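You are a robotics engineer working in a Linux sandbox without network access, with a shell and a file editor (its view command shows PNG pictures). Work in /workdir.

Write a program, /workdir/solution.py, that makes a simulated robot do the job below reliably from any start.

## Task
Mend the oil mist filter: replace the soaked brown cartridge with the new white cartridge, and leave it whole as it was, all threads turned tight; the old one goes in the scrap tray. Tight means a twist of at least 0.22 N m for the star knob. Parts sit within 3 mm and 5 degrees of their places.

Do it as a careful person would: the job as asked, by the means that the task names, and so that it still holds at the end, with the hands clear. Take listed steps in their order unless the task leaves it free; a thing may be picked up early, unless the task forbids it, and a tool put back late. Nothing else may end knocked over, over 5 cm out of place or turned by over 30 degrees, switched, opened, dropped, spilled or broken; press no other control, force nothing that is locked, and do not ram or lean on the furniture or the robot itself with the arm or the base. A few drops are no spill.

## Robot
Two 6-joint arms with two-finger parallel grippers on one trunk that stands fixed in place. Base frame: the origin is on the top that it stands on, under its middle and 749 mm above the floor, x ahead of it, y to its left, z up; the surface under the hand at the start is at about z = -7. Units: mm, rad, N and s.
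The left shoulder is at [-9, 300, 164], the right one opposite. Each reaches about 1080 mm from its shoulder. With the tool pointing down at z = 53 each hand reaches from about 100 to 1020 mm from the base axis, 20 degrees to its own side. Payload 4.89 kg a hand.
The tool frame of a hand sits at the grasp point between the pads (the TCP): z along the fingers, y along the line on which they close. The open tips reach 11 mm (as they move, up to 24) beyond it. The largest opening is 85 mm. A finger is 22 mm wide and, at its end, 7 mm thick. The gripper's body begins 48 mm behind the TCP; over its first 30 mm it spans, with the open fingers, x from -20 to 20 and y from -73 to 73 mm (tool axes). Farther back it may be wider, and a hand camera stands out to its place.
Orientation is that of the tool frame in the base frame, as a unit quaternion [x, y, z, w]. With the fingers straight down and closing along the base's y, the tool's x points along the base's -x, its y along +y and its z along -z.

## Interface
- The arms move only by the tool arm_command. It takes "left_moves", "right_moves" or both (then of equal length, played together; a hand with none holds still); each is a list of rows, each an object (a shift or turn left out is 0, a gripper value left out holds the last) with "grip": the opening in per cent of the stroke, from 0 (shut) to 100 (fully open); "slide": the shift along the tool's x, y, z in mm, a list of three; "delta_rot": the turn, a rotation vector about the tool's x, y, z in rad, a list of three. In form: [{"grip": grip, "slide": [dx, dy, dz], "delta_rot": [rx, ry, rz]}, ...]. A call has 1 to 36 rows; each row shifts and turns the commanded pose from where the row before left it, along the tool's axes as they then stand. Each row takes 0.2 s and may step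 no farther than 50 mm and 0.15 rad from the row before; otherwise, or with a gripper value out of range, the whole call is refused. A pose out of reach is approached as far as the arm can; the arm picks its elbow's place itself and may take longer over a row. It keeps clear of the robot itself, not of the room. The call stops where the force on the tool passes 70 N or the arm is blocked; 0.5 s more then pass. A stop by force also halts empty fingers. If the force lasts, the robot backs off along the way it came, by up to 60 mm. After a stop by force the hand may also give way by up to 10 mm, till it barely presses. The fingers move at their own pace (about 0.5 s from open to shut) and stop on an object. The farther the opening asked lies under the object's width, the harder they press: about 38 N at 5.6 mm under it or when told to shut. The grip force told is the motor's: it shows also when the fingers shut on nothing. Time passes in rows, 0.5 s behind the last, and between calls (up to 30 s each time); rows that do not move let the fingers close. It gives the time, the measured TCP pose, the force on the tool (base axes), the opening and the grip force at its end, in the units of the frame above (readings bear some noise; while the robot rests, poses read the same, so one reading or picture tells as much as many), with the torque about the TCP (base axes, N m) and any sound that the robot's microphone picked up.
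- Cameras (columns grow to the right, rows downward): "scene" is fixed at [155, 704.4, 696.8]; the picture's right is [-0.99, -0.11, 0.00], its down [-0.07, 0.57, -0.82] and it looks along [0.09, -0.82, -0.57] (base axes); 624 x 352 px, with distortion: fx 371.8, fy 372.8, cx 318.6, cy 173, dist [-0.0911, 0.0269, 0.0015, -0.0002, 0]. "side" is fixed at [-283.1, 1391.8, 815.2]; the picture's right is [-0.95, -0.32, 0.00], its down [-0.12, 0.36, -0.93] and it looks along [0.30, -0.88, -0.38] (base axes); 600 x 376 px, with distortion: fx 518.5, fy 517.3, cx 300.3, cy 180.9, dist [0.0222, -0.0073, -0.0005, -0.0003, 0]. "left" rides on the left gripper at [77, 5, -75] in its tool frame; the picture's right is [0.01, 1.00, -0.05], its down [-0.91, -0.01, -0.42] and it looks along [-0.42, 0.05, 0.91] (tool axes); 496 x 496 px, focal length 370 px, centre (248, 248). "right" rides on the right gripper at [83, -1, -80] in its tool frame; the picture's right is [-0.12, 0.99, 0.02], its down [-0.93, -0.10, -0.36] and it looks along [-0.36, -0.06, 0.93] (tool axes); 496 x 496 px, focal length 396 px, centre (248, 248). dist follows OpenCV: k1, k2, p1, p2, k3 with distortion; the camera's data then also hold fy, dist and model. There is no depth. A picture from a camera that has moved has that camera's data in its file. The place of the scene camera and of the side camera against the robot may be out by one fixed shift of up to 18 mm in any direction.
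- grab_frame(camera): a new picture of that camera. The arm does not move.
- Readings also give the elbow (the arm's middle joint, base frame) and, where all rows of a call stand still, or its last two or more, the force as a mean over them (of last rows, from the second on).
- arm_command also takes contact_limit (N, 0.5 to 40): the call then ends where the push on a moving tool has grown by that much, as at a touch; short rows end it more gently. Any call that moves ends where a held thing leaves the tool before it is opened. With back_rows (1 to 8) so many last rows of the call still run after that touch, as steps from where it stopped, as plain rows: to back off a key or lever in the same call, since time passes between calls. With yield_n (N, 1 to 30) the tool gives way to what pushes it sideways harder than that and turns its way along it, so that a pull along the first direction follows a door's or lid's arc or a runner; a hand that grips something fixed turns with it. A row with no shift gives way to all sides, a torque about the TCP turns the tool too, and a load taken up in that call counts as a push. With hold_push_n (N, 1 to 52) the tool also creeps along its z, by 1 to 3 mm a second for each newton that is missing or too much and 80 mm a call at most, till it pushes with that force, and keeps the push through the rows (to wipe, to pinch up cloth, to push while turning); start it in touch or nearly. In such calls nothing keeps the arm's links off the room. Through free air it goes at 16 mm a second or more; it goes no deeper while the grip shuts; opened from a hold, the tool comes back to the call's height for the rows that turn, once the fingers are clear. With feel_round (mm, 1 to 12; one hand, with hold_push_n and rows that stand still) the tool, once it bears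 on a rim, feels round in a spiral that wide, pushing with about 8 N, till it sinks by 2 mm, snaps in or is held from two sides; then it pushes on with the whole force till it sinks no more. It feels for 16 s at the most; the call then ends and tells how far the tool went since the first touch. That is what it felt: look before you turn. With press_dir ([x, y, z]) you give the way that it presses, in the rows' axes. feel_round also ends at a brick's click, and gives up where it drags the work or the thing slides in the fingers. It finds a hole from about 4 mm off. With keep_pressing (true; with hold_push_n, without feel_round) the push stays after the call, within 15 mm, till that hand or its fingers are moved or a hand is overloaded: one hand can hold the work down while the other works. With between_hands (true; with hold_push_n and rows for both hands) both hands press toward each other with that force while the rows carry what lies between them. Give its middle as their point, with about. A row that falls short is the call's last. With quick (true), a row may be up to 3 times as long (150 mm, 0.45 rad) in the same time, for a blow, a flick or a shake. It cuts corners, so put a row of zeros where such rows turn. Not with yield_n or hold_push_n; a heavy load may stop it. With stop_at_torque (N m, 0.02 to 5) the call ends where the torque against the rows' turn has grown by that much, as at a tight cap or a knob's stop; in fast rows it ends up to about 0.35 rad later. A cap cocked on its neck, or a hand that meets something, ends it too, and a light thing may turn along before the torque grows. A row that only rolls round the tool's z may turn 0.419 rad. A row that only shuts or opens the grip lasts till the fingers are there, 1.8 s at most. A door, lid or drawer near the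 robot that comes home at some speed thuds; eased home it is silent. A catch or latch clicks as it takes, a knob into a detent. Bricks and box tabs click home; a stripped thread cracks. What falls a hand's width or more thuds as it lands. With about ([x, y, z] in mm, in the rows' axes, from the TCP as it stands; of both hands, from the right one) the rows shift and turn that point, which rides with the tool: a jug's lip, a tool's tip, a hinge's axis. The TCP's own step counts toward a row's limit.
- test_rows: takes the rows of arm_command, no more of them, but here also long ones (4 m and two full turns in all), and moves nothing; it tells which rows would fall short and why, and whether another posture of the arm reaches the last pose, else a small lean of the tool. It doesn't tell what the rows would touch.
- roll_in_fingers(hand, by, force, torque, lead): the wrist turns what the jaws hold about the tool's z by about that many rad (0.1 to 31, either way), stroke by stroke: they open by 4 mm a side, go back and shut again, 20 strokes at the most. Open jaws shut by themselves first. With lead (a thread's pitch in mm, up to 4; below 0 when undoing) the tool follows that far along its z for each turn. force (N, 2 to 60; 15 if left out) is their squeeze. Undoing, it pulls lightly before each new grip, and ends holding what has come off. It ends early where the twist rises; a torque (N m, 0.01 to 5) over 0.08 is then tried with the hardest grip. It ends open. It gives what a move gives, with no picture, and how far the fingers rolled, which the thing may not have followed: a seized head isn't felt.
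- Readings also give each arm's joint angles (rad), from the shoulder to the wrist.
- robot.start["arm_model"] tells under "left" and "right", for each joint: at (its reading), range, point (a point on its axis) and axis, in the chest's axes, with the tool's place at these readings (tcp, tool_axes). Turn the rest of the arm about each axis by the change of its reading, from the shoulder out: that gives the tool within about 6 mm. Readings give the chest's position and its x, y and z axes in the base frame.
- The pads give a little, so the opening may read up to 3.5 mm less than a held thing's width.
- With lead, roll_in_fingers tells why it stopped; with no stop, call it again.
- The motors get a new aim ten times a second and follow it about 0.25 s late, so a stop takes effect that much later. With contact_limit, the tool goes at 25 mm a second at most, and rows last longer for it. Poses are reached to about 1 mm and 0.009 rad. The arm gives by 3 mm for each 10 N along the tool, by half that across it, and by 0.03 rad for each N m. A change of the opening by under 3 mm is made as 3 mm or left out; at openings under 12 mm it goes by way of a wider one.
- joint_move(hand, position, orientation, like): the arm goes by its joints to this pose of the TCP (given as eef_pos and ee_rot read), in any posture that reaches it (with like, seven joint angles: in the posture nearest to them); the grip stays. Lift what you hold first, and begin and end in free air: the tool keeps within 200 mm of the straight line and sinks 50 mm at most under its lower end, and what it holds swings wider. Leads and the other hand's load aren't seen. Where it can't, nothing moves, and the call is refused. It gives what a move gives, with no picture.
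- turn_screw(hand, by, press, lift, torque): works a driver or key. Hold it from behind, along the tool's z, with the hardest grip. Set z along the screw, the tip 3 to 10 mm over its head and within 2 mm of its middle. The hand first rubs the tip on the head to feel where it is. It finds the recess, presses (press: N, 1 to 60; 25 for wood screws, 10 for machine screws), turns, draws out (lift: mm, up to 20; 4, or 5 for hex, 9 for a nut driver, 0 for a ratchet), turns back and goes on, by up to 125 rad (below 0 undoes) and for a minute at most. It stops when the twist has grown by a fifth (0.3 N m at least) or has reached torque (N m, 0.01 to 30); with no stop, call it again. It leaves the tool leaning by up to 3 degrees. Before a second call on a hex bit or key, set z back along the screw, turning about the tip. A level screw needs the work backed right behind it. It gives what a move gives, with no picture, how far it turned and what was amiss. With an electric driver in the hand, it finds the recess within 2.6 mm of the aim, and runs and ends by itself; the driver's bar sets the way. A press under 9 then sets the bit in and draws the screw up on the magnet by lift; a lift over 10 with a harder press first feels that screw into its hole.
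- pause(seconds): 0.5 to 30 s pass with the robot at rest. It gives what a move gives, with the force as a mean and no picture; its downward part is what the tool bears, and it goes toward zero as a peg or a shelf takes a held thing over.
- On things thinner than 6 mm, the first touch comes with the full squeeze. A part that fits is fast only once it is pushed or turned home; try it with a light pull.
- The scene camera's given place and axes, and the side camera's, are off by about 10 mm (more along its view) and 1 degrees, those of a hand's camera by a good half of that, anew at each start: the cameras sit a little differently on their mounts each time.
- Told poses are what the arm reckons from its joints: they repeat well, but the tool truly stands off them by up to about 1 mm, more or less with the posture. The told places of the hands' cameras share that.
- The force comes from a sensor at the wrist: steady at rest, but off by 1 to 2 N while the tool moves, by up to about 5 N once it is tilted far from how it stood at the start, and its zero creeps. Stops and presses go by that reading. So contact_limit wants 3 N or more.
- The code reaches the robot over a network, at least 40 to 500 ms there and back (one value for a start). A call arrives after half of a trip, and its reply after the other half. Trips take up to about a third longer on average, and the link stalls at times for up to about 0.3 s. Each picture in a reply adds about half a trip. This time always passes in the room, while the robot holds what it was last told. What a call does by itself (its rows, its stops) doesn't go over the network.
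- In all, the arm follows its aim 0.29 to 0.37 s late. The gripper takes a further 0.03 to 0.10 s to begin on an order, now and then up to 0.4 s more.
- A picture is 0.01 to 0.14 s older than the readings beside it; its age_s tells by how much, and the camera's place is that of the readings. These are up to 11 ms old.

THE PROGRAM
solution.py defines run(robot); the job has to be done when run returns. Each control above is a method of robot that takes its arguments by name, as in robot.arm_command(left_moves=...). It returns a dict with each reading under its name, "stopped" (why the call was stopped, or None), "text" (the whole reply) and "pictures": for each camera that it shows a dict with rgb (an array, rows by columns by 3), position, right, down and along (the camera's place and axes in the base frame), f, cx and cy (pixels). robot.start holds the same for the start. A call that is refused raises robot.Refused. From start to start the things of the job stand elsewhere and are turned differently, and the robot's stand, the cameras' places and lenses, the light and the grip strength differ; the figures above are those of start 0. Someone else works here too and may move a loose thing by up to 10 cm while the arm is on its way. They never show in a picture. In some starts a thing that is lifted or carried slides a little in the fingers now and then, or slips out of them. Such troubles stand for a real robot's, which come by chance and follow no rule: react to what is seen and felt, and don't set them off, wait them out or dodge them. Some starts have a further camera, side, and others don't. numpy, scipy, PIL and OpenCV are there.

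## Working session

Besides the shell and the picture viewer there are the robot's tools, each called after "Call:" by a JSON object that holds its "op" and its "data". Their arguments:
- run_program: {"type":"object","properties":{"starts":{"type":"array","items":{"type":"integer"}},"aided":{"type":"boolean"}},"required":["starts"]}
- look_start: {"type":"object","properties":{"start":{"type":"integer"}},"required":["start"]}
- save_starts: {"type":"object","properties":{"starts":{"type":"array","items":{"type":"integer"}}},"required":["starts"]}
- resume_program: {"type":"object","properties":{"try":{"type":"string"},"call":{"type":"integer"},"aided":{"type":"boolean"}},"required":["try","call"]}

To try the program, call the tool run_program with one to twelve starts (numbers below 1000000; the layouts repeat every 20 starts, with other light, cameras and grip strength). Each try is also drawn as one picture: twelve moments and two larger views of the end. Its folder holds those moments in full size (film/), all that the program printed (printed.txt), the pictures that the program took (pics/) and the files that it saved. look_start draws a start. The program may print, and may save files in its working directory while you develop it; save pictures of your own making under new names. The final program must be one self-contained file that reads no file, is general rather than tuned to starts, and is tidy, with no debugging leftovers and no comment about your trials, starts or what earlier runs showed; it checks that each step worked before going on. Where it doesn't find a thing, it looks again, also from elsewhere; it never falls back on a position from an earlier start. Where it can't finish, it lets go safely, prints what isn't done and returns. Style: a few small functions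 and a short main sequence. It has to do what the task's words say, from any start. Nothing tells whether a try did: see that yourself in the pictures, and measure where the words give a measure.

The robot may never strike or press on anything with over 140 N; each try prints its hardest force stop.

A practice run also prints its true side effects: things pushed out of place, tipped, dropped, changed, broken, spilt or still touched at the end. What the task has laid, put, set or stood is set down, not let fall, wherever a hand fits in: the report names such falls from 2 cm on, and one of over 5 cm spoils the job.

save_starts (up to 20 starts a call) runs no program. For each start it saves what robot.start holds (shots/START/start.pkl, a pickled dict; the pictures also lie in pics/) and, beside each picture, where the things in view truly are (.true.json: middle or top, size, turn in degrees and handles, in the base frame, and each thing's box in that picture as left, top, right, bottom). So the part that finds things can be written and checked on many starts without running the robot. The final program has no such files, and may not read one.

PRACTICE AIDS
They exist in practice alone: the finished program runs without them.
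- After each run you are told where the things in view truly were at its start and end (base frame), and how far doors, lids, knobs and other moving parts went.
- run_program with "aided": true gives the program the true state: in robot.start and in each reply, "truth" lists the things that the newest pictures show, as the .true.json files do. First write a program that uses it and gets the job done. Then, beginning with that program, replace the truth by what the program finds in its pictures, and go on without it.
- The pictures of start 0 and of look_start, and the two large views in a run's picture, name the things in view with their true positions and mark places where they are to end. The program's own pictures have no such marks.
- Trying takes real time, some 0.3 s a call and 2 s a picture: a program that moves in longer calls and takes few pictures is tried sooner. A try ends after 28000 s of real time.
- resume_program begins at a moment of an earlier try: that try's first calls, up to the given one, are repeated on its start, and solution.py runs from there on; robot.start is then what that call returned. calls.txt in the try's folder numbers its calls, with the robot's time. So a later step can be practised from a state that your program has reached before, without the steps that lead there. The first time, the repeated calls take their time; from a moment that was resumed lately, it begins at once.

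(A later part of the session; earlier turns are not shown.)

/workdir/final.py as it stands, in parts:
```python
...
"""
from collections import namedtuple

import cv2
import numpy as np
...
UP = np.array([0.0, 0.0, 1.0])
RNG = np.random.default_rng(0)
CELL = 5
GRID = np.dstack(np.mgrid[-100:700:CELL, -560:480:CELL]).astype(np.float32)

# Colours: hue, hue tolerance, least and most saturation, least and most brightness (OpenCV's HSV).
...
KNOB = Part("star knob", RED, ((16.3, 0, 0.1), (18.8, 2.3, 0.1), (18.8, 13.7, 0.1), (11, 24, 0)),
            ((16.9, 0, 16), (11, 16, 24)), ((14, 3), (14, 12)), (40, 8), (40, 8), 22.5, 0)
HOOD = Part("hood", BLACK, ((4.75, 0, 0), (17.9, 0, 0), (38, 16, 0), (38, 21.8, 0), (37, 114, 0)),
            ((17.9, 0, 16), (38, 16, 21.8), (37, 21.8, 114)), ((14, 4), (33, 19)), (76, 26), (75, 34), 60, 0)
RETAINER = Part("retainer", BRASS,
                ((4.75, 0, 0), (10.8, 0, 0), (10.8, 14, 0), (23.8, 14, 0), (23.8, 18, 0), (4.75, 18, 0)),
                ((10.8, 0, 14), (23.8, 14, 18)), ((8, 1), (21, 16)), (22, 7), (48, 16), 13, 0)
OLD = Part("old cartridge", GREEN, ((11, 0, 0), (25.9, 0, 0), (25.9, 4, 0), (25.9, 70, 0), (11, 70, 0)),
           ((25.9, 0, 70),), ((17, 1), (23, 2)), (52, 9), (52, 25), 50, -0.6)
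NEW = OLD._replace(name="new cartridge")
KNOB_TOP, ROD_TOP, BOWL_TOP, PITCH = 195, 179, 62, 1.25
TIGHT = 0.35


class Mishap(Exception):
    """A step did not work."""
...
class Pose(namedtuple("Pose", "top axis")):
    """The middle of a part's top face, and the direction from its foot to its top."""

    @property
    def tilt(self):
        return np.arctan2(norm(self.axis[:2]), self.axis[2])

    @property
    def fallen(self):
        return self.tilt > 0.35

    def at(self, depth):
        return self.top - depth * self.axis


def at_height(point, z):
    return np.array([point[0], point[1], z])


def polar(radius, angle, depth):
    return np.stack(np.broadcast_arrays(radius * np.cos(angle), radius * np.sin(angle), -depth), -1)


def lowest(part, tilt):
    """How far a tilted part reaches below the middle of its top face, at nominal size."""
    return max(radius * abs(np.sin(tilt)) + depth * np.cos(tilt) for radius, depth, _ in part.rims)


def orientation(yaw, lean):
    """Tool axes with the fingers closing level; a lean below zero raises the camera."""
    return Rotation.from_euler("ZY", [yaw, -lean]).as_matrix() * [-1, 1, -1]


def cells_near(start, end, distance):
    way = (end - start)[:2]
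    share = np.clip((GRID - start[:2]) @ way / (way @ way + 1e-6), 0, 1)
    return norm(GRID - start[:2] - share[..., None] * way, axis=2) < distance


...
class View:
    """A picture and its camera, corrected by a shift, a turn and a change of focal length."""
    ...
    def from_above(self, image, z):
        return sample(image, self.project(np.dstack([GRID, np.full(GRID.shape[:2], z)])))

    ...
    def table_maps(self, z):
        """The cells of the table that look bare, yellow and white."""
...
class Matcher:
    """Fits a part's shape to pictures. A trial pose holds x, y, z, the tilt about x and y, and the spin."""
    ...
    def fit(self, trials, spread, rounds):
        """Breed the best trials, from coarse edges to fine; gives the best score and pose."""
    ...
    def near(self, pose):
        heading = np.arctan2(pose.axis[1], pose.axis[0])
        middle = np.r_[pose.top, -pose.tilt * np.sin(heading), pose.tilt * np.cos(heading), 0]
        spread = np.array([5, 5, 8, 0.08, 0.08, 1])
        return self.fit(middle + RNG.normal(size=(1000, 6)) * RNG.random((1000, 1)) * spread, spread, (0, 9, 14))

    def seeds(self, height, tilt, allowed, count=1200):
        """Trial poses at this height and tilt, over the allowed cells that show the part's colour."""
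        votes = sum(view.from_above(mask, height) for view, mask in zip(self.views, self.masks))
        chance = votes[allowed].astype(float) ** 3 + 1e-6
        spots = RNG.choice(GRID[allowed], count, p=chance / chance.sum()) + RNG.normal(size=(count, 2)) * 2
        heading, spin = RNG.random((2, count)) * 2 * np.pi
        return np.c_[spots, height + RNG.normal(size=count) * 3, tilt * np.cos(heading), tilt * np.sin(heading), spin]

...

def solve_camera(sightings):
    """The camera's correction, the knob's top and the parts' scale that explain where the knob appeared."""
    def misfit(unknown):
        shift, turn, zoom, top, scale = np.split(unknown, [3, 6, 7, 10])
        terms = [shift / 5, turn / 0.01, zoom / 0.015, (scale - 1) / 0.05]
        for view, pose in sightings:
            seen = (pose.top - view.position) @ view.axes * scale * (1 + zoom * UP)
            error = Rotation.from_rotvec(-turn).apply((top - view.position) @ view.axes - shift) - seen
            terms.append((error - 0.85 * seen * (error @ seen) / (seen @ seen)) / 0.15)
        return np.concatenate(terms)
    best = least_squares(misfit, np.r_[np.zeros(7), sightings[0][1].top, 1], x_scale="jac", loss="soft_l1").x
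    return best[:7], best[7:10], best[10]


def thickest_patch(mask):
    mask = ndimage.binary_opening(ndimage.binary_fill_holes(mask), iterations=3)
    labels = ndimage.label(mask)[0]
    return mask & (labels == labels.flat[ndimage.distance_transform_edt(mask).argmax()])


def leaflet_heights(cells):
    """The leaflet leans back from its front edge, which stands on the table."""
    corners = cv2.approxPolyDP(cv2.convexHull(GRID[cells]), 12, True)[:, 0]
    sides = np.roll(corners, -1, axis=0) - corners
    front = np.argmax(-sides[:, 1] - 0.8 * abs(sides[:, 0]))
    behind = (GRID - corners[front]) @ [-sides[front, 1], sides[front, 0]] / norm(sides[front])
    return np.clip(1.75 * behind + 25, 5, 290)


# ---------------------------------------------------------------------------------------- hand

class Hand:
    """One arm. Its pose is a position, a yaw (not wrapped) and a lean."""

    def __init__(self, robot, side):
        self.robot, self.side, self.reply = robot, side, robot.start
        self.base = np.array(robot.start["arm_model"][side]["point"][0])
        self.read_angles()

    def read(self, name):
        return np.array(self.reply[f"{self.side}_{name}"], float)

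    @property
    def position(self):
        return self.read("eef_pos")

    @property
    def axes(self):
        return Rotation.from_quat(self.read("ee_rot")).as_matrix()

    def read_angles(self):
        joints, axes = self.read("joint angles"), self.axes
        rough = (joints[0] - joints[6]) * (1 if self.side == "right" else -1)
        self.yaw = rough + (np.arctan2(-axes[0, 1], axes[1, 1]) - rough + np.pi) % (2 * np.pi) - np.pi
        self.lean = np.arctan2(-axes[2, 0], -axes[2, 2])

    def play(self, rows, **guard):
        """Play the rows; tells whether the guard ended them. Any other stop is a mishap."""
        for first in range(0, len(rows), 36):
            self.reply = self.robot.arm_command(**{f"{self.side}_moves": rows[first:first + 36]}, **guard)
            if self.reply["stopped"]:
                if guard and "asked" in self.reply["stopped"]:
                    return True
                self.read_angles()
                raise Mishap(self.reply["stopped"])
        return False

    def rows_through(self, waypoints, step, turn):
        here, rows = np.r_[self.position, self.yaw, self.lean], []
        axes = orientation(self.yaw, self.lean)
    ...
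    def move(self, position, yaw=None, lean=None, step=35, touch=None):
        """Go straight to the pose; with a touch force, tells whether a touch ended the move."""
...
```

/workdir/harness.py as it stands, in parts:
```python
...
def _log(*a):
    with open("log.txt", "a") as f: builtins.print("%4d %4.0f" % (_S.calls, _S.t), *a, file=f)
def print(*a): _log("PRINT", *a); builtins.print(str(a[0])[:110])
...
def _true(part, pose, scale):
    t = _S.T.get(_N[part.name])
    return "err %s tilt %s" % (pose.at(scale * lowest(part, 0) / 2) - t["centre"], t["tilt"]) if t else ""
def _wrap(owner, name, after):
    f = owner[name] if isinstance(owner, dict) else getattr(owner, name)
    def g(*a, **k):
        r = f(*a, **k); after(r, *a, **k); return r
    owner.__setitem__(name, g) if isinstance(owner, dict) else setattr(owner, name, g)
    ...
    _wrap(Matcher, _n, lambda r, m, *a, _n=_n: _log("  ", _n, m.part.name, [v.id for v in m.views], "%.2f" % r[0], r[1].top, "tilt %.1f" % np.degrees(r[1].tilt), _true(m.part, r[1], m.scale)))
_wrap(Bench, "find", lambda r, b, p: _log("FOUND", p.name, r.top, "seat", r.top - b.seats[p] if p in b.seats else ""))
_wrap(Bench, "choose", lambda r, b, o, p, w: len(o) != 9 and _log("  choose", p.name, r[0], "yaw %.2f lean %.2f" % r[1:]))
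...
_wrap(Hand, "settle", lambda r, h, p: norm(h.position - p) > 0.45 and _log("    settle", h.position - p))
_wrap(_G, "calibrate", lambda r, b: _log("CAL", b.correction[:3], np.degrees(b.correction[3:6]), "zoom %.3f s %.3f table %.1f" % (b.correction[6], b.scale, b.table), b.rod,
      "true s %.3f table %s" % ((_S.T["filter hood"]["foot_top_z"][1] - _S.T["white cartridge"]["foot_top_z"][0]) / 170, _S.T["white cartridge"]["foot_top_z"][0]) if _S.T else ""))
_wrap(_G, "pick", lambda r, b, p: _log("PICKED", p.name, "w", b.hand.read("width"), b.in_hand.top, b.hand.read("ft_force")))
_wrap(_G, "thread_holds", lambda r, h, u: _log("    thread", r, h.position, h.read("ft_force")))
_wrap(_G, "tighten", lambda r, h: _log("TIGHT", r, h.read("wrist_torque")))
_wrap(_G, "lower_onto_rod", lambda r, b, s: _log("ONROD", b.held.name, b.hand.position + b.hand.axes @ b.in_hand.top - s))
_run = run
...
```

```bash
cd /workdir && python - <<'EOF'
s=open('final.py').read()
head=s[:s.index('    def seeds(self, height')]
mid=s[s.index('def solve_camera'):s.index('# ---------------------------------------------------------------------------------------- hand')]
head=head.replace('''KNOB_TOP, ROD_TOP, BOWL_TOP, PITCH = 195, 179, 62, 1.25
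TIGHT = 0.35
''','''
# The filter at nominal size: heights over the table, and the thread.
TOPS = {KNOB: 195, HOOD: 170, RETAINER: 144, OLD: 126, NEW: 126}
ROD_TOP, BOWL_TOP, PITCH = 179, 62, 1.25
TIGHT = 0.42   # N m at the wrist, which leaves the knob well over the 0.22 asked for
STROKE = 2.6   # the wrist turns the knob between minus and plus this angle
''').replace('''GRID = np.dstack(np.mgrid[-100:700:CELL, -560:480:CELL]).astype(np.float32)
''','''GRID = np.dstack(np.mgrid[-100:700:CELL, -560:480:CELL]).astype(np.float32)   # the cells of the table's map
STILL = {"slide": [0, 0, 0]}
''')
seeds='''    def search(self, levels, tilts, allowed):
        """The best fit anywhere over the allowed cells, begun where the pictures agree on the part's colour."""
        votes = np.hstack([sum(view.from_above(mask, z)[allowed] for view, mask in zip(self.views, self.masks))
                           for z in levels]).astype(float) ** 6 + 1e-9
        places = np.vstack([np.c_[GRID[allowed], np.full(allowed.sum(), z)] for z in levels])
        fits = []
        for tilt in tilts:
            heading, spin = RNG.random((2, 2500)) * 2 * np.pi
            turns = polar(tilt, heading, 0)
            tops = RNG.choice(places, 2500, p=votes / votes.sum())
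            tops -= self.scale * Rotation.from_rotvec(turns).apply(RNG.choice(self.paint, 2500))
            fits.append(self.fit(np.c_[tops, turns[:, :2], spin], np.array([8, 8, 8, 0.2, 0.2, 0.4]), (7, 9, 12)))
        return max(fits, key=lambda fit: fit[0])


'''
tail='''# ---------------------------------------------------------------------------------------- hand

class Hand:
    """One arm. Its poses hold x, y, z, the yaw (not wrapped) and the lean."""

    def __init__(self, robot, side):
        self.robot, self.side, self.reply = robot, side, robot.start
        self.base = np.array(robot.start["arm_model"][side]["point"][0])
        self.yaw, self.lean, self.aim = self.measured_angles()

    def read(self, name):
        return np.array(self.reply[f"{self.side}_{name}"], float)

    @property
    def position(self):
        return self.read("eef_pos")

    @property
    def pose(self):
        return np.r_[self.position, self.yaw, self.lean]

    def measured_angles(self):
        joints, axes = self.read("joint angles"), Rotation.from_quat(self.read("ee_rot")).as_matrix()
        rough = (joints[0] - joints[6]) * (1 if self.side == "right" else -1)
        return rough + wrap(np.arctan2(-axes[0, 1], axes[1, 1]) - rough), np.arctan2(-axes[2, 0], -axes[2, 2]), axes

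    def play(self, rows, **guard):
        """Play the rows; tells whether the guard ended them. Any other stop is a mishap."""
        for first in range(0, len(rows), 36):
            self.reply = self.robot.arm_command(**{f"{self.side}_moves": rows[first:first + 36]}, **guard)
            if self.reply["stopped"]:
                self.yaw, self.lean, self.aim = self.measured_angles()
                if not guard or "left the tool" in self.reply["stopped"]:
                    raise Mishap(self.reply["stopped"])
                return True
        return False

    def rows_through(self, waypoints, step, turn):
        here, axes, rows = self.pose, self.aim, []
        for goal in waypoints:
            count = int(max(norm((goal - here)[:3]) / step, norm((goal - here)[3:]) / turn)) + 1
            for pose in np.linspace(here, goal, count + 1)[1:]:
                turned = orientation(*pose[3:])
                rows.append({"slide": ((pose - here)[:3] @ axes).tolist(),
                             "delta_rot": Rotation.from_matrix(axes.T @ turned).as_rotvec().tolist()})
                here, axes = pose, turned
        return rows

    def reaches(self, waypoints):
        answer = self.robot.test_rows(**{f"{self.side}_moves": self.rows_through(waypoints, 100, 0.45)})
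        return "every row is in reach" in answer["text"]

    def follow(self, waypoints, step=40, touch=None):
        """Go through the poses in straight lines; with a touch force, tells whether a touch ended the move."""
        rows, goal = self.rows_through(waypoints, step, 0.125), waypoints[-1]
        self.yaw, self.lean, self.aim = *goal[3:], orientation(*goal[3:])
        touched = self.play(rows, contact_limit=touch) if touch else self.play(rows + [STILL])
        if not touched and norm(self.position - goal[:3]) > 10:
            self.yaw, self.lean, self.aim = self.measured_angles()
            raise Mishap("the arm fell short of its aim")
        return touched

    def shift(self, offset, step=10, touch=None):
        return self.follow([self.pose + np.r_[offset, 0, 0]], step, touch)

    def lower_to(self, z, step=3, touch=4.5):
        return self.shift((z - self.position[2]) * UP, step, touch)

    def centre_over(self, point):
        for _ in range(4):
            error = at_height(point[:2] - self.position[:2], 0)
            if norm(error) > 0.5:
                self.shift(0.8 * error)

    def grip(self, opening):
        self.play([{"grip": float(min(100, opening / 0.85))}])

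    def roll_to(self, wrist, step=0.4, **guard):
        """Turn the upright hand's last joint to this angle, which grows clockwise as seen from above."""
        angle = wrist - self.read("joint angles")[6]
        count = int(abs(angle) / step) + 1
        self.yaw, self.lean, self.aim = self.yaw - angle, 0, self.aim @ Rotation.from_rotvec(angle * UP).as_matrix()
        return self.play([{"delta_rot": [0, 0, angle / count]}] * count, **guard)

    def bearing(self, point):
        """The angle of the first joint that puts the wrist over this point."""
        x, y = point[:2] - self.base[:2]
        return np.arctan2(y, x) - np.arcsin(134 / max(134, np.hypot(x, y)))

    def spheres(self, pose, opening):
        """Centres and radii of spheres that cover the fingertips, gripper, camera and wrist."""
        axes, tip = orientation(*pose[3:]), opening / 2 + 5
        local = np.array([[0, tip, 5, 11], [0, -tip, 5, 11], [0, 52, -48, 22], [0, -52, -48, 22], [0, 0, -75, 30],
                          [80, 0, -88, 32], [0, 0, -120, 44], [0, 0, -180, 44], [0, 0, -242, 52]])
        centres = pose[:3] + local[:, :3] @ axes.T
        left = polar(1, self.bearing(centres[-1]) + np.pi / 2, 0)
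        inward = np.cross(left, axes[:, 2])
        wrist = centres[-1] + 100 * inward / norm(inward) - np.outer([0, 64, 127], left)
        return np.r_[centres, wrist], np.r_[local[:, 3], 52, 48, 55]


# --------------------------------------------------------------------------------------- bench

class Bench:
    """What is known of the table and the parts, and how the hand gets about among them."""

    def __init__(self, hand):
        self.hand = hand
        self.correction, self.scale, self.table = np.zeros(7), 1.0, 0.0
        self.rod = None                               # the top of the filter's rod
        self.bare = self.tray = self.leaflet = None   # cells of the map
        self.poses = {}                               # where each part was last
        self.held = self.in_hand = None               # the held part, and its pose in the tool frame
        self.tight = False

    def look(self):
        return View(self.hand.robot.grab_frame(camera=self.hand.side)["pictures"][self.hand.side], self.correction)

    def overview(self, attempt):
        """Three pictures of the whole table; each attempt takes them from other places."""
        hand, views = self.hand, []
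        poses = np.array([[340, -280, 470, 0, -0.3], [330, -50, 470, 0, -0.3], [310, 170, 470, 0.6, -0.3]])
        poses[:, :3] += ((0, 0, 0), (70, 50, -40), (-30, -50, -20))[attempt % 3]
        for pose in poses if hand.position[1] < -50 else poses[::-1]:
            hand.follow([raised(hand.pose, 320), pose])
            views.append(self.look())
        return views

    def survey(self, attempt=0):
        """Map the bare table, the tray and the leaflet."""
        views = self.overview(attempt)
        bare, yellow, white = np.any([view.table_maps(self.table) for view in views], axis=0)
        self.bare = ndimage.binary_opening(bare, iterations=2)
        taken = ~self.bare & ~cells_near(self.rod, self.rod, 85)
        self.leaflet = ndimage.binary_dilation(thickest_patch(white & taken), iterations=2)
        self.tray = thickest_patch(yellow & taken & ~self.leaflet)
        return views

    def foot(self, part):
        return self.poses[part].at(self.scale * lowest(part, 0))

    def seat(self, part):
        return at_height(self.rod, self.table + self.scale * TOPS[part])

    def on_rod(self, part):
        return norm((self.poses[part].top + self.foot(part))[:2] / 2 - self.rod[:2]) < 25

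    def heights(self, without):
        """How high things reach over each cell of the table, leaving out one part."""
        unknown = 75.0
        heights = np.where(self.bare, 0, np.where(cells_near(self.rod, self.rod, 100), 15, unknown))
        heights[ndimage.binary_dilation(self.tray, iterations=3) & ~self.bare] = 32
        heights[self.leaflet] = leaflet_heights(self.leaflet)[self.leaflet]
        bodies = [(at, at, radius, top) for at, radius, top in (
            (self.rod, 54 * self.scale, BOWL_TOP * self.scale), (self.rod, 8, ROD_TOP * self.scale),
            (np.zeros(3), 65, 600), (self.hand.base * [1, -1, 1], 90, 300))]   # bowl, rod, trunk, other arm
        for part, pose in self.poses.items():
            radius, foot = self.scale * lowest(part, np.pi / 2), self.foot(part)
            heights[cells_near(pose.top, foot, radius + 25) & (heights == unknown)] = 0
            if part is not without:
                top = max(pose.top[2], foot[2]) + radius * np.sin(pose.tilt) - self.table
                bodies.append((pose.top, foot, radius + 3, top))
        return np.max([heights] + [top * cells_near(a, b, radius) for a, b, radius, top in bodies], axis=0)

    def columns(self, without):
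        heights = ndimage.maximum_filter(self.heights(without), 2)[::2, ::2]
        return np.c_[GRID[::2, ::2][heights > 0] - CELL / 2, heights[heights > 0] + self.table]

    def room(self, columns, pose, opening):
        """The gap between each sphere of the arm, then of its load, and the nearest thing."""
        centres, radii = self.hand.spheres(pose, opening)
        if self.held is not None:
            foot = pose[:3] + orientation(*pose[3:]) @ self.in_hand.at(self.scale * lowest(self.held, 0) - 8)
            centres, radii = np.r_[centres, [foot]], np.r_[radii, self.scale * lowest(self.held, np.pi / 2)]
        gaps = centres[:, None] - columns[norm(columns[:, :2] - centres[7, :2], axis=1) < 300]
        gaps[..., 2] = np.maximum(gaps[..., 2], 0)
        return np.minimum(norm(gaps, axis=2).min(1, initial=300), centres[:, 2] - self.table + 5) - radii

    def route(self, goal):
        """Waypoints: up, across no higher than it takes to clear everything, and down."""
        columns = self.columns(self.held)
        for level in np.arange(goal[2], max(goal[2], 380) + 1, 15):
            across = raised(self.hand.pose, level), raised(goal, level)
            if all(self.room(columns, pose, 85).min() > 12 for pose in np.linspace(*across, 14)):
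                break
        return [*across, goal]

    def travel(self, goal):
        for waypoint in self.route(goal):
            if norm(waypoint - self.hand.pose) > 2.5 or norm((waypoint - self.hand.pose)[3:]) > 1e-3:
                self.hand.follow([waypoint], step=40 if self.held is None else 25)

    def choose(self, options, part, opening):
        """Of the options (a cost and a hand pose), the cheapest that leaves the arm room and is in reach."""
        columns = self.columns(part)

        def cost(option):
            room = self.room(columns, option[1], opening)[:12]
            return option[0] + (np.maximum(30 - room, 0) ** 2 / 400 + np.maximum(3 - room, 0)).sum()

        for _, pose in sorted(options, key=cost)[:60]:
            if self.hand.reaches(self.route(pose)):
                return pose
        raise Mishap(f"the hand finds no way to reach the {part.name} or its place")


# ------------------------------------------------------------------------------------- finding

def sight_knob(view, height):
    return Matcher(KNOB, 1, [view]).search(height + np.arange(-20, 21, 10), [0], np.ones(GRID.shape[:2], bool))


def find_filter(bench):
    for attempt in range(3):
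        fits = [sight_knob(view, TOPS[KNOB]) for view in bench.overview(attempt)]
        score, pose = max(fits, key=lambda fit: fit[0])
        if score > 0.55 and abs(pose.top[2] - TOPS[KNOB]) < 70:
            return at_height(pose.top, TOPS[KNOB])
    raise Mishap("the filter is nowhere to be seen")


def calibrate(bench):
    """Find the filter; correct the camera by seeing the knob from several sides and by touching it."""
    hand, sightings = bench.hand, []
    top = find_filter(bench)
    for *offset, yaw in ((0, 0, 140, 0), (0, 60, 120, 0), (60, 0, 120, 0), (0, -60, 120, 0), (0, 0, 140, -1.5),
                         (0, 0, 40, -1.5), (0, 0, 30, 0), (0, 0, 40, 1.6), (0, 0, 140, 1.6)):
        hand.follow([np.r_[top + offset, yaw, 0]])
        view = bench.look()
        score, pose = sight_knob(view, top[2])
        if score > 0.5:
            sightings.append((view, pose))
            correction, top, scale = solve_camera(sightings)
    if len(sightings) < 6:
        raise Mishap("the knob does not show clearly enough to measure the filter")
    hand.grip(0)
    hand.shift(top + 55 * UP - hand.position, step=25)
    if not hand.lower_to(top[2], step=1, touch=4):
        raise Mishap("the knob is not where it was seen")
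    height = hand.position[2] - finger_reach(0)
    hand.shift(60 * UP)
    hand.grip(85)
    correction[:3] += (height - top[2]) * sightings[0][0].axes[2]
    bench.correction, bench.scale, bench.table = correction, scale, height - TOPS[KNOB] * scale
    bench.rod = at_height(top, bench.table + ROD_TOP * scale)
    bench.poses = {part: Pose(bench.seat(part), UP) for part in (KNOB, HOOD, RETAINER, OLD)}


def possible_cells(bench, part):
    """Where a part can be: on the table or the filter; not in the leaflet's drawings, nor where its twin is."""
    cells = ndimage.binary_dilation(ndimage.binary_fill_holes(bench.bare) | bench.tray, iterations=10)
    cells &= ~ndimage.binary_erosion(bench.leaflet, iterations=5, border_value=1)
    cells |= cells_near(bench.rod, bench.rod, 90)
    for other, pose in bench.poses.items():
        if other is not part and other.colour == part.colour:
            cells &= ~cells_near(pose.top, bench.foot(other), 32)
    return cells


def search(bench, part, views, cells):
    levels = np.arange(bench.table + 5, bench.rod[2] + 50, 10)
    return Matcher(part, bench.scale, views).search(levels, np.linspace(0, np.pi, 5), cells)


def guesses(bench, part):
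    """Where to look for a part: where it was last, then wherever new overviews suggest."""
    if part in bench.poses:
        yield bench.poses[part]
    for attempt in range(3):
        views = bench.survey(attempt)
        cells = possible_cells(bench, part)
        for _ in range(3):
            pose = search(bench, part, views, cells)[1]
            cells &= ~cells_near(pose.top, pose.top, 70)
            yield pose


def look_down_on(bench, part, point):
    """Pictures from two sides, with the hand above the point."""
    above = at_height(point, max(bench.table + 190, point[2] + 90))
    views = []
    for side in (-1.1, 1.1):
        wish = bench.hand.bearing(above) + side
        above = bench.route(np.r_[above, wish, 0])[1][:3]
        options = [(abs(turn), np.r_[above, wish + turn, 0]) for turn in np.linspace(-1.2, 1.2, 9)]
        bench.travel(bench.choose(options, part, 85))
        views.append(bench.look())
    return views


def find(bench, part):
    """Note the part's pose; gives the close pictures that show it."""
    for guess in guesses(bench, part):
        try:
            views = look_down_on(bench, part, guess.top)
        except Mishap:
            continue
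        cells = possible_cells(bench, part)
        score, pose = Matcher(part, bench.scale, views).near(guess)
        if score < 0.55:
            score, pose = max((score, pose), search(bench, part, views, cells), key=lambda fit: fit[0])
        if score > 0.4 and cells[cells_near(pose.top, pose.top, CELL)].any():
            bench.poses[part] = pose
            return views
    raise Mishap(f"the {part.name} is nowhere to be seen")


def find_tray(bench):
    """The tray's outline: its middle, size and angle."""
    for attempt in range(1, 4):
        if bench.tray.sum() * CELL ** 2 > 10000:
            return cv2.minAreaRect(GRID[bench.tray])
        bench.survey(attempt)
    raise Mishap("the scrap tray is nowhere to be seen")


# ------------------------------------------------------------------------------------ handling

def finger_reach(opening):
    """How far the fingertips reach past the TCP."""
    return np.interp(opening, [0, 22, 38, 52, 70, 85], [23.7, 23.5, 22, 19.5, 15.5, 11])


def grip_pose(part, pose, scale, yaw, lean):
    """The hand's pose for a grip as deep on the part as the fingertips have room for."""
    width, depth = np.multiply(part.fallen_hold if pose.fallen else part.hold, scale)
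    floor = pose.top[2] - (scale * lowest(part, pose.tilt) - 2 if pose.fallen else scale * part.tips)
    room = (pose.at(depth)[2] - floor - 11 * abs(np.sin(lean))) / np.cos(lean)
    return np.r_[pose.at(depth) - max(0, finger_reach(width) - room) * orientation(yaw, lean)[:, 2], yaw, lean]


def grip_options(bench, part):
    """Ways to grip. The fingers close across any tilt, so that leaning the hand can take it out."""
    pose, options = bench.poses[part], []
    ahead = bench.hand.bearing(pose.top)
    plumb = np.sin(pose.tilt) < 0.07
    yaws = ahead + np.linspace(-2.4, 2.4, 17) if plumb else pose.heading + np.pi * np.arange(-2, 3)
    for yaw in yaws[abs(yaws - ahead) < 3.3]:
        aligned = np.arctan2(0 if plumb else -pose.axis @ polar(1, yaw, 0), pose.axis[2])
        for lean in np.linspace(-1.1, 0.8, 20) if pose.fallen else [aligned + part.lean]:
            righted = wrap(lean - aligned)
            cost = 0.2 * abs(yaw - ahead) + 0.5 * abs(lean) + 4 * max(0, righted - 0.6, -righted - 1)
            options.append((cost, grip_pose(part, pose, bench.scale, yaw, lean)))
    return options


def confirm(bench, part, views):
    """A last look from just above the part, which checks and refines its pose."""
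    view = bench.look()
    score, pose = Matcher(part, bench.scale, [view]).near(bench.poses[part])
    if score < 0.25 or norm(pose.top - bench.poses[part].top) > 7:
        raise Mishap("it is no longer where it was")
    bench.poses[part] = Matcher(part, bench.scale, views + [view]).near(pose)[1]


def grasp(bench, part, views):
    hand, pose = bench.hand, bench.poses[part]
    width = bench.scale * (part.fallen_hold if pose.fallen else part.hold)[0]
    goal = bench.choose(grip_options(bench, part), part, min(85, width + 22))
    bench.travel(raised(goal, max(goal[2] + 30, pose.top[2] + 40, bench.foot(part)[2] + 60)))
    if not pose.fallen:
        confirm(bench, part, views)
        pose = bench.poses[part]
        goal = grip_pose(part, pose, bench.scale, *goal[3:])
    hand.grip(width + 22)
    hand.centre_over(goal)
    if hand.lower_to(goal[2], step=4) and hand.position[2] > goal[2] + 5:
        raise Mishap("the fingers met something on the way down")
    hand.centre_over(goal)
    hand.grip(0)
    if abs(hand.read("width") - width) > 5:
        raise Mishap("the fingers missed it")
    axis = pose.axis if pose.tilt > 0.07 else UP
    bench.held = part
    bench.in_hand = Pose((pose.top - hand.position) @ hand.aim * [1, 0, 1], axis @ hand.aim * [1, 0, 1])


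def lift(bench):
    """Lift the held part clear of what it stands on, unscrewing it if it is the knob on its rod."""
    height = 12
    if bench.on_rod(bench.held):
        height += max(0, bench.rod[2] - bench.foot(bench.held)[2])
        if bench.held is KNOB:
            bench.tight = False
            unscrew(bench.hand)
    if bench.hand.shift(height * UP, step=5, touch=25):
        raise Mishap("it does not lift freely")


def placing_pose(bench, spot):
    """The hand's pose that rests the held part on the spot, as upright as the hand can turn it."""
    part, (top, axis) = bench.held, bench.in_hand
    upright, options = np.arctan2(-axis[0], -axis[2]), []
    for lean in [upright] if -0.8 < upright < 0.4 else np.linspace(0, np.clip(upright, -1.3, 1.3), 14):
        for turn in np.linspace(-2.4, 2.4, 17):
            yaw = bench.hand.bearing(spot) + turn
            position = spot + bench.scale * lowest(part, lean - upright) * UP - orientation(yaw, lean) @ top
            options.append((0.2 * abs(turn) + 8 * abs(lean - upright), np.r_[position, yaw, lean]))
    return bench.choose(options, part, min(85, bench.hand.read("width") + 22))


def release(bench):
    hand = bench.hand
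    if bench.held is not None:
        bench.poses[bench.held] = Pose(hand.position + hand.aim @ bench.in_hand.top, hand.aim @ bench.in_hand.axis)
        bench.held = None
    hand.grip(hand.read("width") + 22)
    hand.shift(65 * UP, step=8)
    hand.grip(85)


def set_down(bench, spot):
    goal = placing_pose(bench, spot)
    bench.travel(raised(goal, goal[2] + 50))
    if not bench.hand.lower_to(goal[2] - 15, step=2) or bench.hand.position[2] > goal[2] + 20:
        raise Mishap("it did not come to rest at the expected height")
    release(bench)


def park(bench):
    """Stand the held part on bare table, near by and with room round it."""
    room = ndimage.distance_transform_edt(bench.heights(bench.held) == 0) * CELL
    reach = norm(GRID - bench.hand.base[:2], axis=2)
    cost = norm(GRID - bench.hand.position[:2], axis=2) + 6 * np.maximum(0, 85 - room)
    cost += 1000 * ((room < 50) | (abs(reach - 475) > 205) | (abs(GRID[..., 0] - 290) > 160))
    cost += 300 * (leaflet_heights(bench.leaflet) > 5)
    set_down(bench, at_height(GRID.reshape(-1, 2)[cost.argmin()], bench.table))


def discard(bench):
    set_down(bench, at_height(find_tray(bench)[0], bench.table + 4))


def thread_on_rod(bench):
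    """Lower the held part over the rod, feeling for the way in wherever it catches."""
    hand = bench.hand
    foot = bench.seat(bench.held) - bench.scale * lowest(bench.held, 0) * UP
    goal = placing_pose(bench, foot)
    bench.travel(raised(goal, goal[2] + bench.rod[2] - foot[2] + 25))
    hand.centre_over(goal)
    for _ in range(1 if bench.held is KNOB else 3):
        hand.lower_to(goal[2] - 8, step=2.5)
        if hand.position[2] > goal[2] + 2:
            hand.play([STILL] * 3, hold_push_n=8, feel_round=6, press_dir=(-UP @ hand.aim).tolist())
        if hand.position[2] < goal[2] + 3:
            break
    if hand.position[2] > goal[2] + 22:
        raise Mishap("it does not go down the rod")


def mount(bench):
    thread_on_rod(bench)
    release(bench)


# -------------------------------------------------------------------------------------- thread

def regrip(hand, wrist):
    """Take a new hold of the knob at this wrist angle; gives the upward force on the open hand."""
    hand.grip(hand.read("width") + 18)
    hand.roll_to(wrist)
    unloaded = hand.read("ft_force")[2]
    hand.grip(0)
    return unloaded


def thread_holds(hand, unloaded):
    """Pull lightly at the knob, and ease off again if the thread holds it."""
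    hand.shift(3.5 * UP, step=1.5)
    holds = hand.read("ft_force")[2] < unloaded - 3
    if holds:
        hand.shift(-2.5 * UP)
    return holds


def unscrew(hand):
    for _ in range(16):
        unloaded = regrip(hand, STROKE)
        hand.roll_to(-STROKE)
        if not thread_holds(hand, unloaded):
            return
    raise Mishap("it does not come off its thread")


def start_thread(hand, unloaded):
    for _ in range(3):
        hand.roll_to(-STROKE)
        hand.shift(-2 * UP)
        hand.roll_to(STROKE, step=0.2, stop_at_torque=0.15)
        if thread_holds(hand, unloaded):
            return
        hand.shift(-10 * UP, step=1, touch=4)
    raise Mishap("it does not take the thread")


def tighten(hand):
    """Turn the seated knob on in small steps; tells whether the mean twist got high enough."""
    regrip(hand, 0)
    twists = []
    for wrist in np.arange(0.05, 2, 0.05):
        hand.roll_to(wrist)
        twists.append(hand.read("wrist_torque")[2])
        if sum(twists[-4:]) / 4 > TIGHT:
            return True
    return False


def screw_on(bench):
    hand = bench.hand
    unloaded = hand.read("ft_force")[2]
    thread_on_rod(bench)
    start_thread(hand, unloaded)
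    bench.held, bench.poses[KNOB] = None, Pose(bench.seat(KNOB), UP)
    for _ in range(16):
        regrip(hand, -STROKE)
        hand.shift(-PITCH * STROKE / np.pi * UP)
        bench.tight = hand.roll_to(STROKE, step=0.2, stop_at_torque=0.15) and tighten(hand)
        if bench.tight:
            break
    release(bench)


# ----------------------------------------------------------------------------------------- job

def is_in_tray(bench, part):
    middle = (bench.poses[part].top + bench.foot(part)) / 2
    inside = cv2.pointPolygonTest(cv2.boxPoints(find_tray(bench)), tuple(middle[:2]), True)
    return inside > 20 and middle[2] < bench.table + 12 + bench.scale * lowest(part, 0) / 2


def is_parked(bench, part):
    foot = bench.foot(part)
    return (bench.poses[part].tilt < 0.1 and foot[2] < bench.table + 7 and norm((foot - bench.rod)[:2]) > 100
            and not is_in_tray(bench, part))


def is_seated(bench, part):
    error = bench.poses[part].top - bench.seat(part)
    return norm(error[:2]) < 2.5 and -5 < error[2] < 2.5 and bench.poses[part].tilt < 0.06


def is_screwed_down(bench, part):
    return bench.tight and norm(bench.foot(part) - bench.poses[HOOD].top) < 4


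def free_hand(bench):
    """After a mishap: stand what is still held on the table, open the fingers and draw back."""
    hand, part = bench.hand, bench.held
    if part is not None and hand.read("width") > 5:
        try:
            hand.follow(bench.route(hand.pose)[:1], step=5, touch=25)
            return park(bench)
        except Mishap:
            if hand.read("width") > 5:
                hand.lower_to(bench.table + 25)
    if bench.held is not None and hand.read("width") <= 5:
        bench.held = None
        bench.poses[part] = Pose(at_height(hand.position, bench.table + bench.scale * lowest(part, 0)), UP)
    release(bench)


def bring(bench, part, place, is_done):
    """Move a part until it is seen where it belongs; a fallen part is first stood up."""
    for _ in range(10):
        views = find(bench, part)
        if is_done(bench, part):
            return
        try:
            grasp(bench, part, views)
            lift(bench)
            (park if bench.poses[part].fallen else place)(bench)
        except Mishap as mishap:
            print(f"Trying the {part.name} again: {mishap}")
            free_hand(bench)
        bench.survey()
    raise Mishap(f"the {part.name} does not get to its place")


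STEPS = (("take off the knob", KNOB, park, is_parked),
         ("take off the hood", HOOD, park, is_parked),
         ("take off the retainer", RETAINER, park, is_parked),
         ("put the old cartridge in the tray", OLD, discard, is_in_tray),
         ("fit the new cartridge", NEW, mount, is_seated),
         ("refit the retainer", RETAINER, mount, is_seated),
         ("refit the hood", HOOD, mount, is_seated),
         ("screw the knob tight", KNOB, screw_on, is_screwed_down),
         ("see that the old cartridge is still in the tray", OLD, discard, is_in_tray))


def run(robot):
    bench, to_do = Bench(Hand(robot, "right")), list(STEPS)
    try:
        Hand(robot, "left").follow(np.array([[520, 480, 450, 0.6, 0], [190, 880, 450, 1.5, 0]]))
        calibrate(bench)
        find(bench, NEW)
        while to_do:
            bring(bench, *to_do[0][1:])
            to_do.pop(0)
        print("The filter is mended and the old cartridge is in the tray.")
    except (Mishap, robot.Refused) as trouble:
        print(f"Stopped: {trouble}. Not done: {'; '.join(step[0] for step in to_do)}.")
        with suppress(Mishap, robot.Refused):
            free_hand(bench)
'''
head=head.replace('from collections import namedtuple\n','from collections import namedtuple\nfrom contextlib import suppress\n')
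head=head.replace('''    @property
    def fallen(self):''','''    @property
    def heading(self):
        return np.arctan2(self.axis[1], self.axis[0])

    @property
    def fallen(self):''')
head=head.replace('''        heading = np.arctan2(pose.axis[1], pose.axis[0])
        middle = np.r_[pose.top, -pose.tilt * np.sin(heading), pose.tilt * np.cos(heading), 0]
''','''        middle = np.r_[pose.top, polar(pose.tilt, pose.heading + np.pi / 2, 0)]
''')
head=head.replace('''def polar(''','''def raised(pose, z):
    """The hand pose, lifted to at least this height."""
    return np.r_[pose[:2], max(pose[2], z), pose[3:]]


def wrap(angle):
    return (angle + np.pi) % (2 * np.pi) - np.pi


def polar(''')
mid=mid.replace('''which stands on the table."""
''','''which stands on the table."""
    if not cells.any():
        return np.zeros(cells.shape)
''')
open('final.py','w').write(head+seeds+mid+tail)

h=open('harness.py').read()
a=h.index('_wrap(Bench, "find"'); b=h.index('_wrap(_G, "calibrate"')
h=h[:a]+'''_wrap(_G, "find", lambda r, b, p: _log("FOUND", p.name, b.poses[p].top, "seat", b.poses[p].top - b.seat(p), "tilt %.1f" % np.degrees(b.poses[p].tilt), _true(p, b.poses[p], b.scale)))
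_wrap(Bench, "choose", lambda r, b, o, p, w: len(o) != 9 and _log("  choose", p.name, r[:3], "yaw %.2f lean %.2f" % tuple(r[3:]), "room", b.room(b.columns(p), r, w)[[0,1,5,8,11]].round()))
'''+h[b:]
h=h.replace('_wrap(_G, "pick", lambda r, b, p:','_wrap(_G, "grasp", lambda r, b, p, v:')
h=h.replace('''_wrap(_G, "lower_onto_rod", lambda r, b, s: _log("ONROD", b.held.name, b.hand.position + b.hand.axes @ b.in_hand.top - s))''',
'''_wrap(_G, "thread_on_rod", lambda r, b: _log("ONROD", b.held.name, b.hand.position + b.hand.aim @ b.in_hand.top - b.seat(b.held), _true(b.held, Pose(b.hand.position + b.hand.aim @ b.in_hand.top, b.hand.aim @ b.in_hand.axis), b.scale)))''')
open('harness.py','w').write(h)
EOF
cat final.py harness.py > solution.py && python -c "import solution" && wc -l final.py
```

```text
885 final.py
```

Call:
{"op": "run_program", "data": {"starts": [13,12], "aided": true}}

```text
start 13: the program ran to its end; ended at 625 s after 279 calls; force stops 1, the hardest at 79 N; side effects: none; picture: runs/016_start13/film.png
truly, at the start (base frame, mm): white cartridge middle [196.0, -19.0, 27.0], turned -133.0 degrees; brass retainer middle [293.0, -171.0, 122.0], turned -102.0 degrees; filter hood middle [293.0, -171.0, 101.0], turned -102.0 degrees; star knob middle [293.0, -171.0, 167.0], turned 104.0 degrees; soaked brown cartridge middle [293.0, -171.0, 80.0], turned -102.0 degrees; mist scrap top [339.0, 183.0, -3.0], turned -104.0 degrees; leaflet middle [473.0, -266.0, 127.0], turned -99.0 degrees; scrap tray middle [339.0, 183.0, 8.0], turned -104.0 degrees
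truly, at the end (base frame, mm): white cartridge middle [196.0, -19.0, 27.0], turned -133.0 degrees; brass retainer middle [191.0, 89.0, 2.0], turned -44.0 degrees; filter hood middle [333.0, -2.0, 48.0], turned 119.0 degrees; star knob middle [149.0, -135.0, 5.0], turned -91.0 degrees; soaked brown cartridge middle [197.0, 216.0, 27.0], turned -54.0 degrees; mist scrap top [339.0, 183.0, -3.0], turned -104.0 degrees; scrap tray middle [339.0, 183.0, 8.0], turned -104.0 degrees
Trying the hood again: stopped in row 8 (right hand): the held thing left the tool; the commanded pose is now 
Trying the old cartridge again: stopped in row 15 (right hand): the held thing left the tool; the commanded po
Trying the old cartridge again: it did not come to rest at the expected height
Stopped: the arm fell short of its aim. Not done: put the old cartridge in the tray; fit the new cartridge; re

start 12: the program ran to its end; ended at 434 s after 240 calls; force stops 0; side effects: none; picture: runs/016_start12/film.png
truly, at the start (base frame, mm): white cartridge middle [220.0, 65.0, 33.0], turned 126.0 degrees; brass retainer middle [330.0, -99.0, 140.0], turned -84.0 degrees; filter hood middle [330.0, -99.0, 116.0], turned -84.0 degrees; star knob middle [330.0, -99.0, 191.0], turned -48.0 degrees; soaked brown cartridge middle [330.0, -99.0, 93.0], turned -84.0 degrees; mist scrap top [276.0, 222.0, 0.0], turned -94.0 degrees; leaflet middle [523.0, -7.0, 130.0], turned -89.0 degrees
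truly, at the end (base frame, mm): white cartridge middle [220.0, 65.0, 33.0], turned 126.0 degrees; brass retainer middle [330.0, 54.0, 5.0], turned -34.0 degrees; filter hood middle [330.0, -255.0, 56.0], turned -74.0 degrees; star knob middle [175.0, -110.0, 8.0], turned 160.0 degrees; soaked brown cartridge middle [275.0, 225.0, 37.0], turned -178.0 degrees; mist scrap top [276.0, 222.0, 0.0], turned -94.0 degrees; scrap tray middle [276.0, 222.0, 11.0], turned -94.0 degrees; leaflet middle [523.0, -7.0, 130.0], turned -89.0 degrees
Trying the old cartridge again: the arm fell short of its aim
Stopped: the arm fell short of its aim. Not done: put the old cartridge in the tray; fit the new cartridge; re
```

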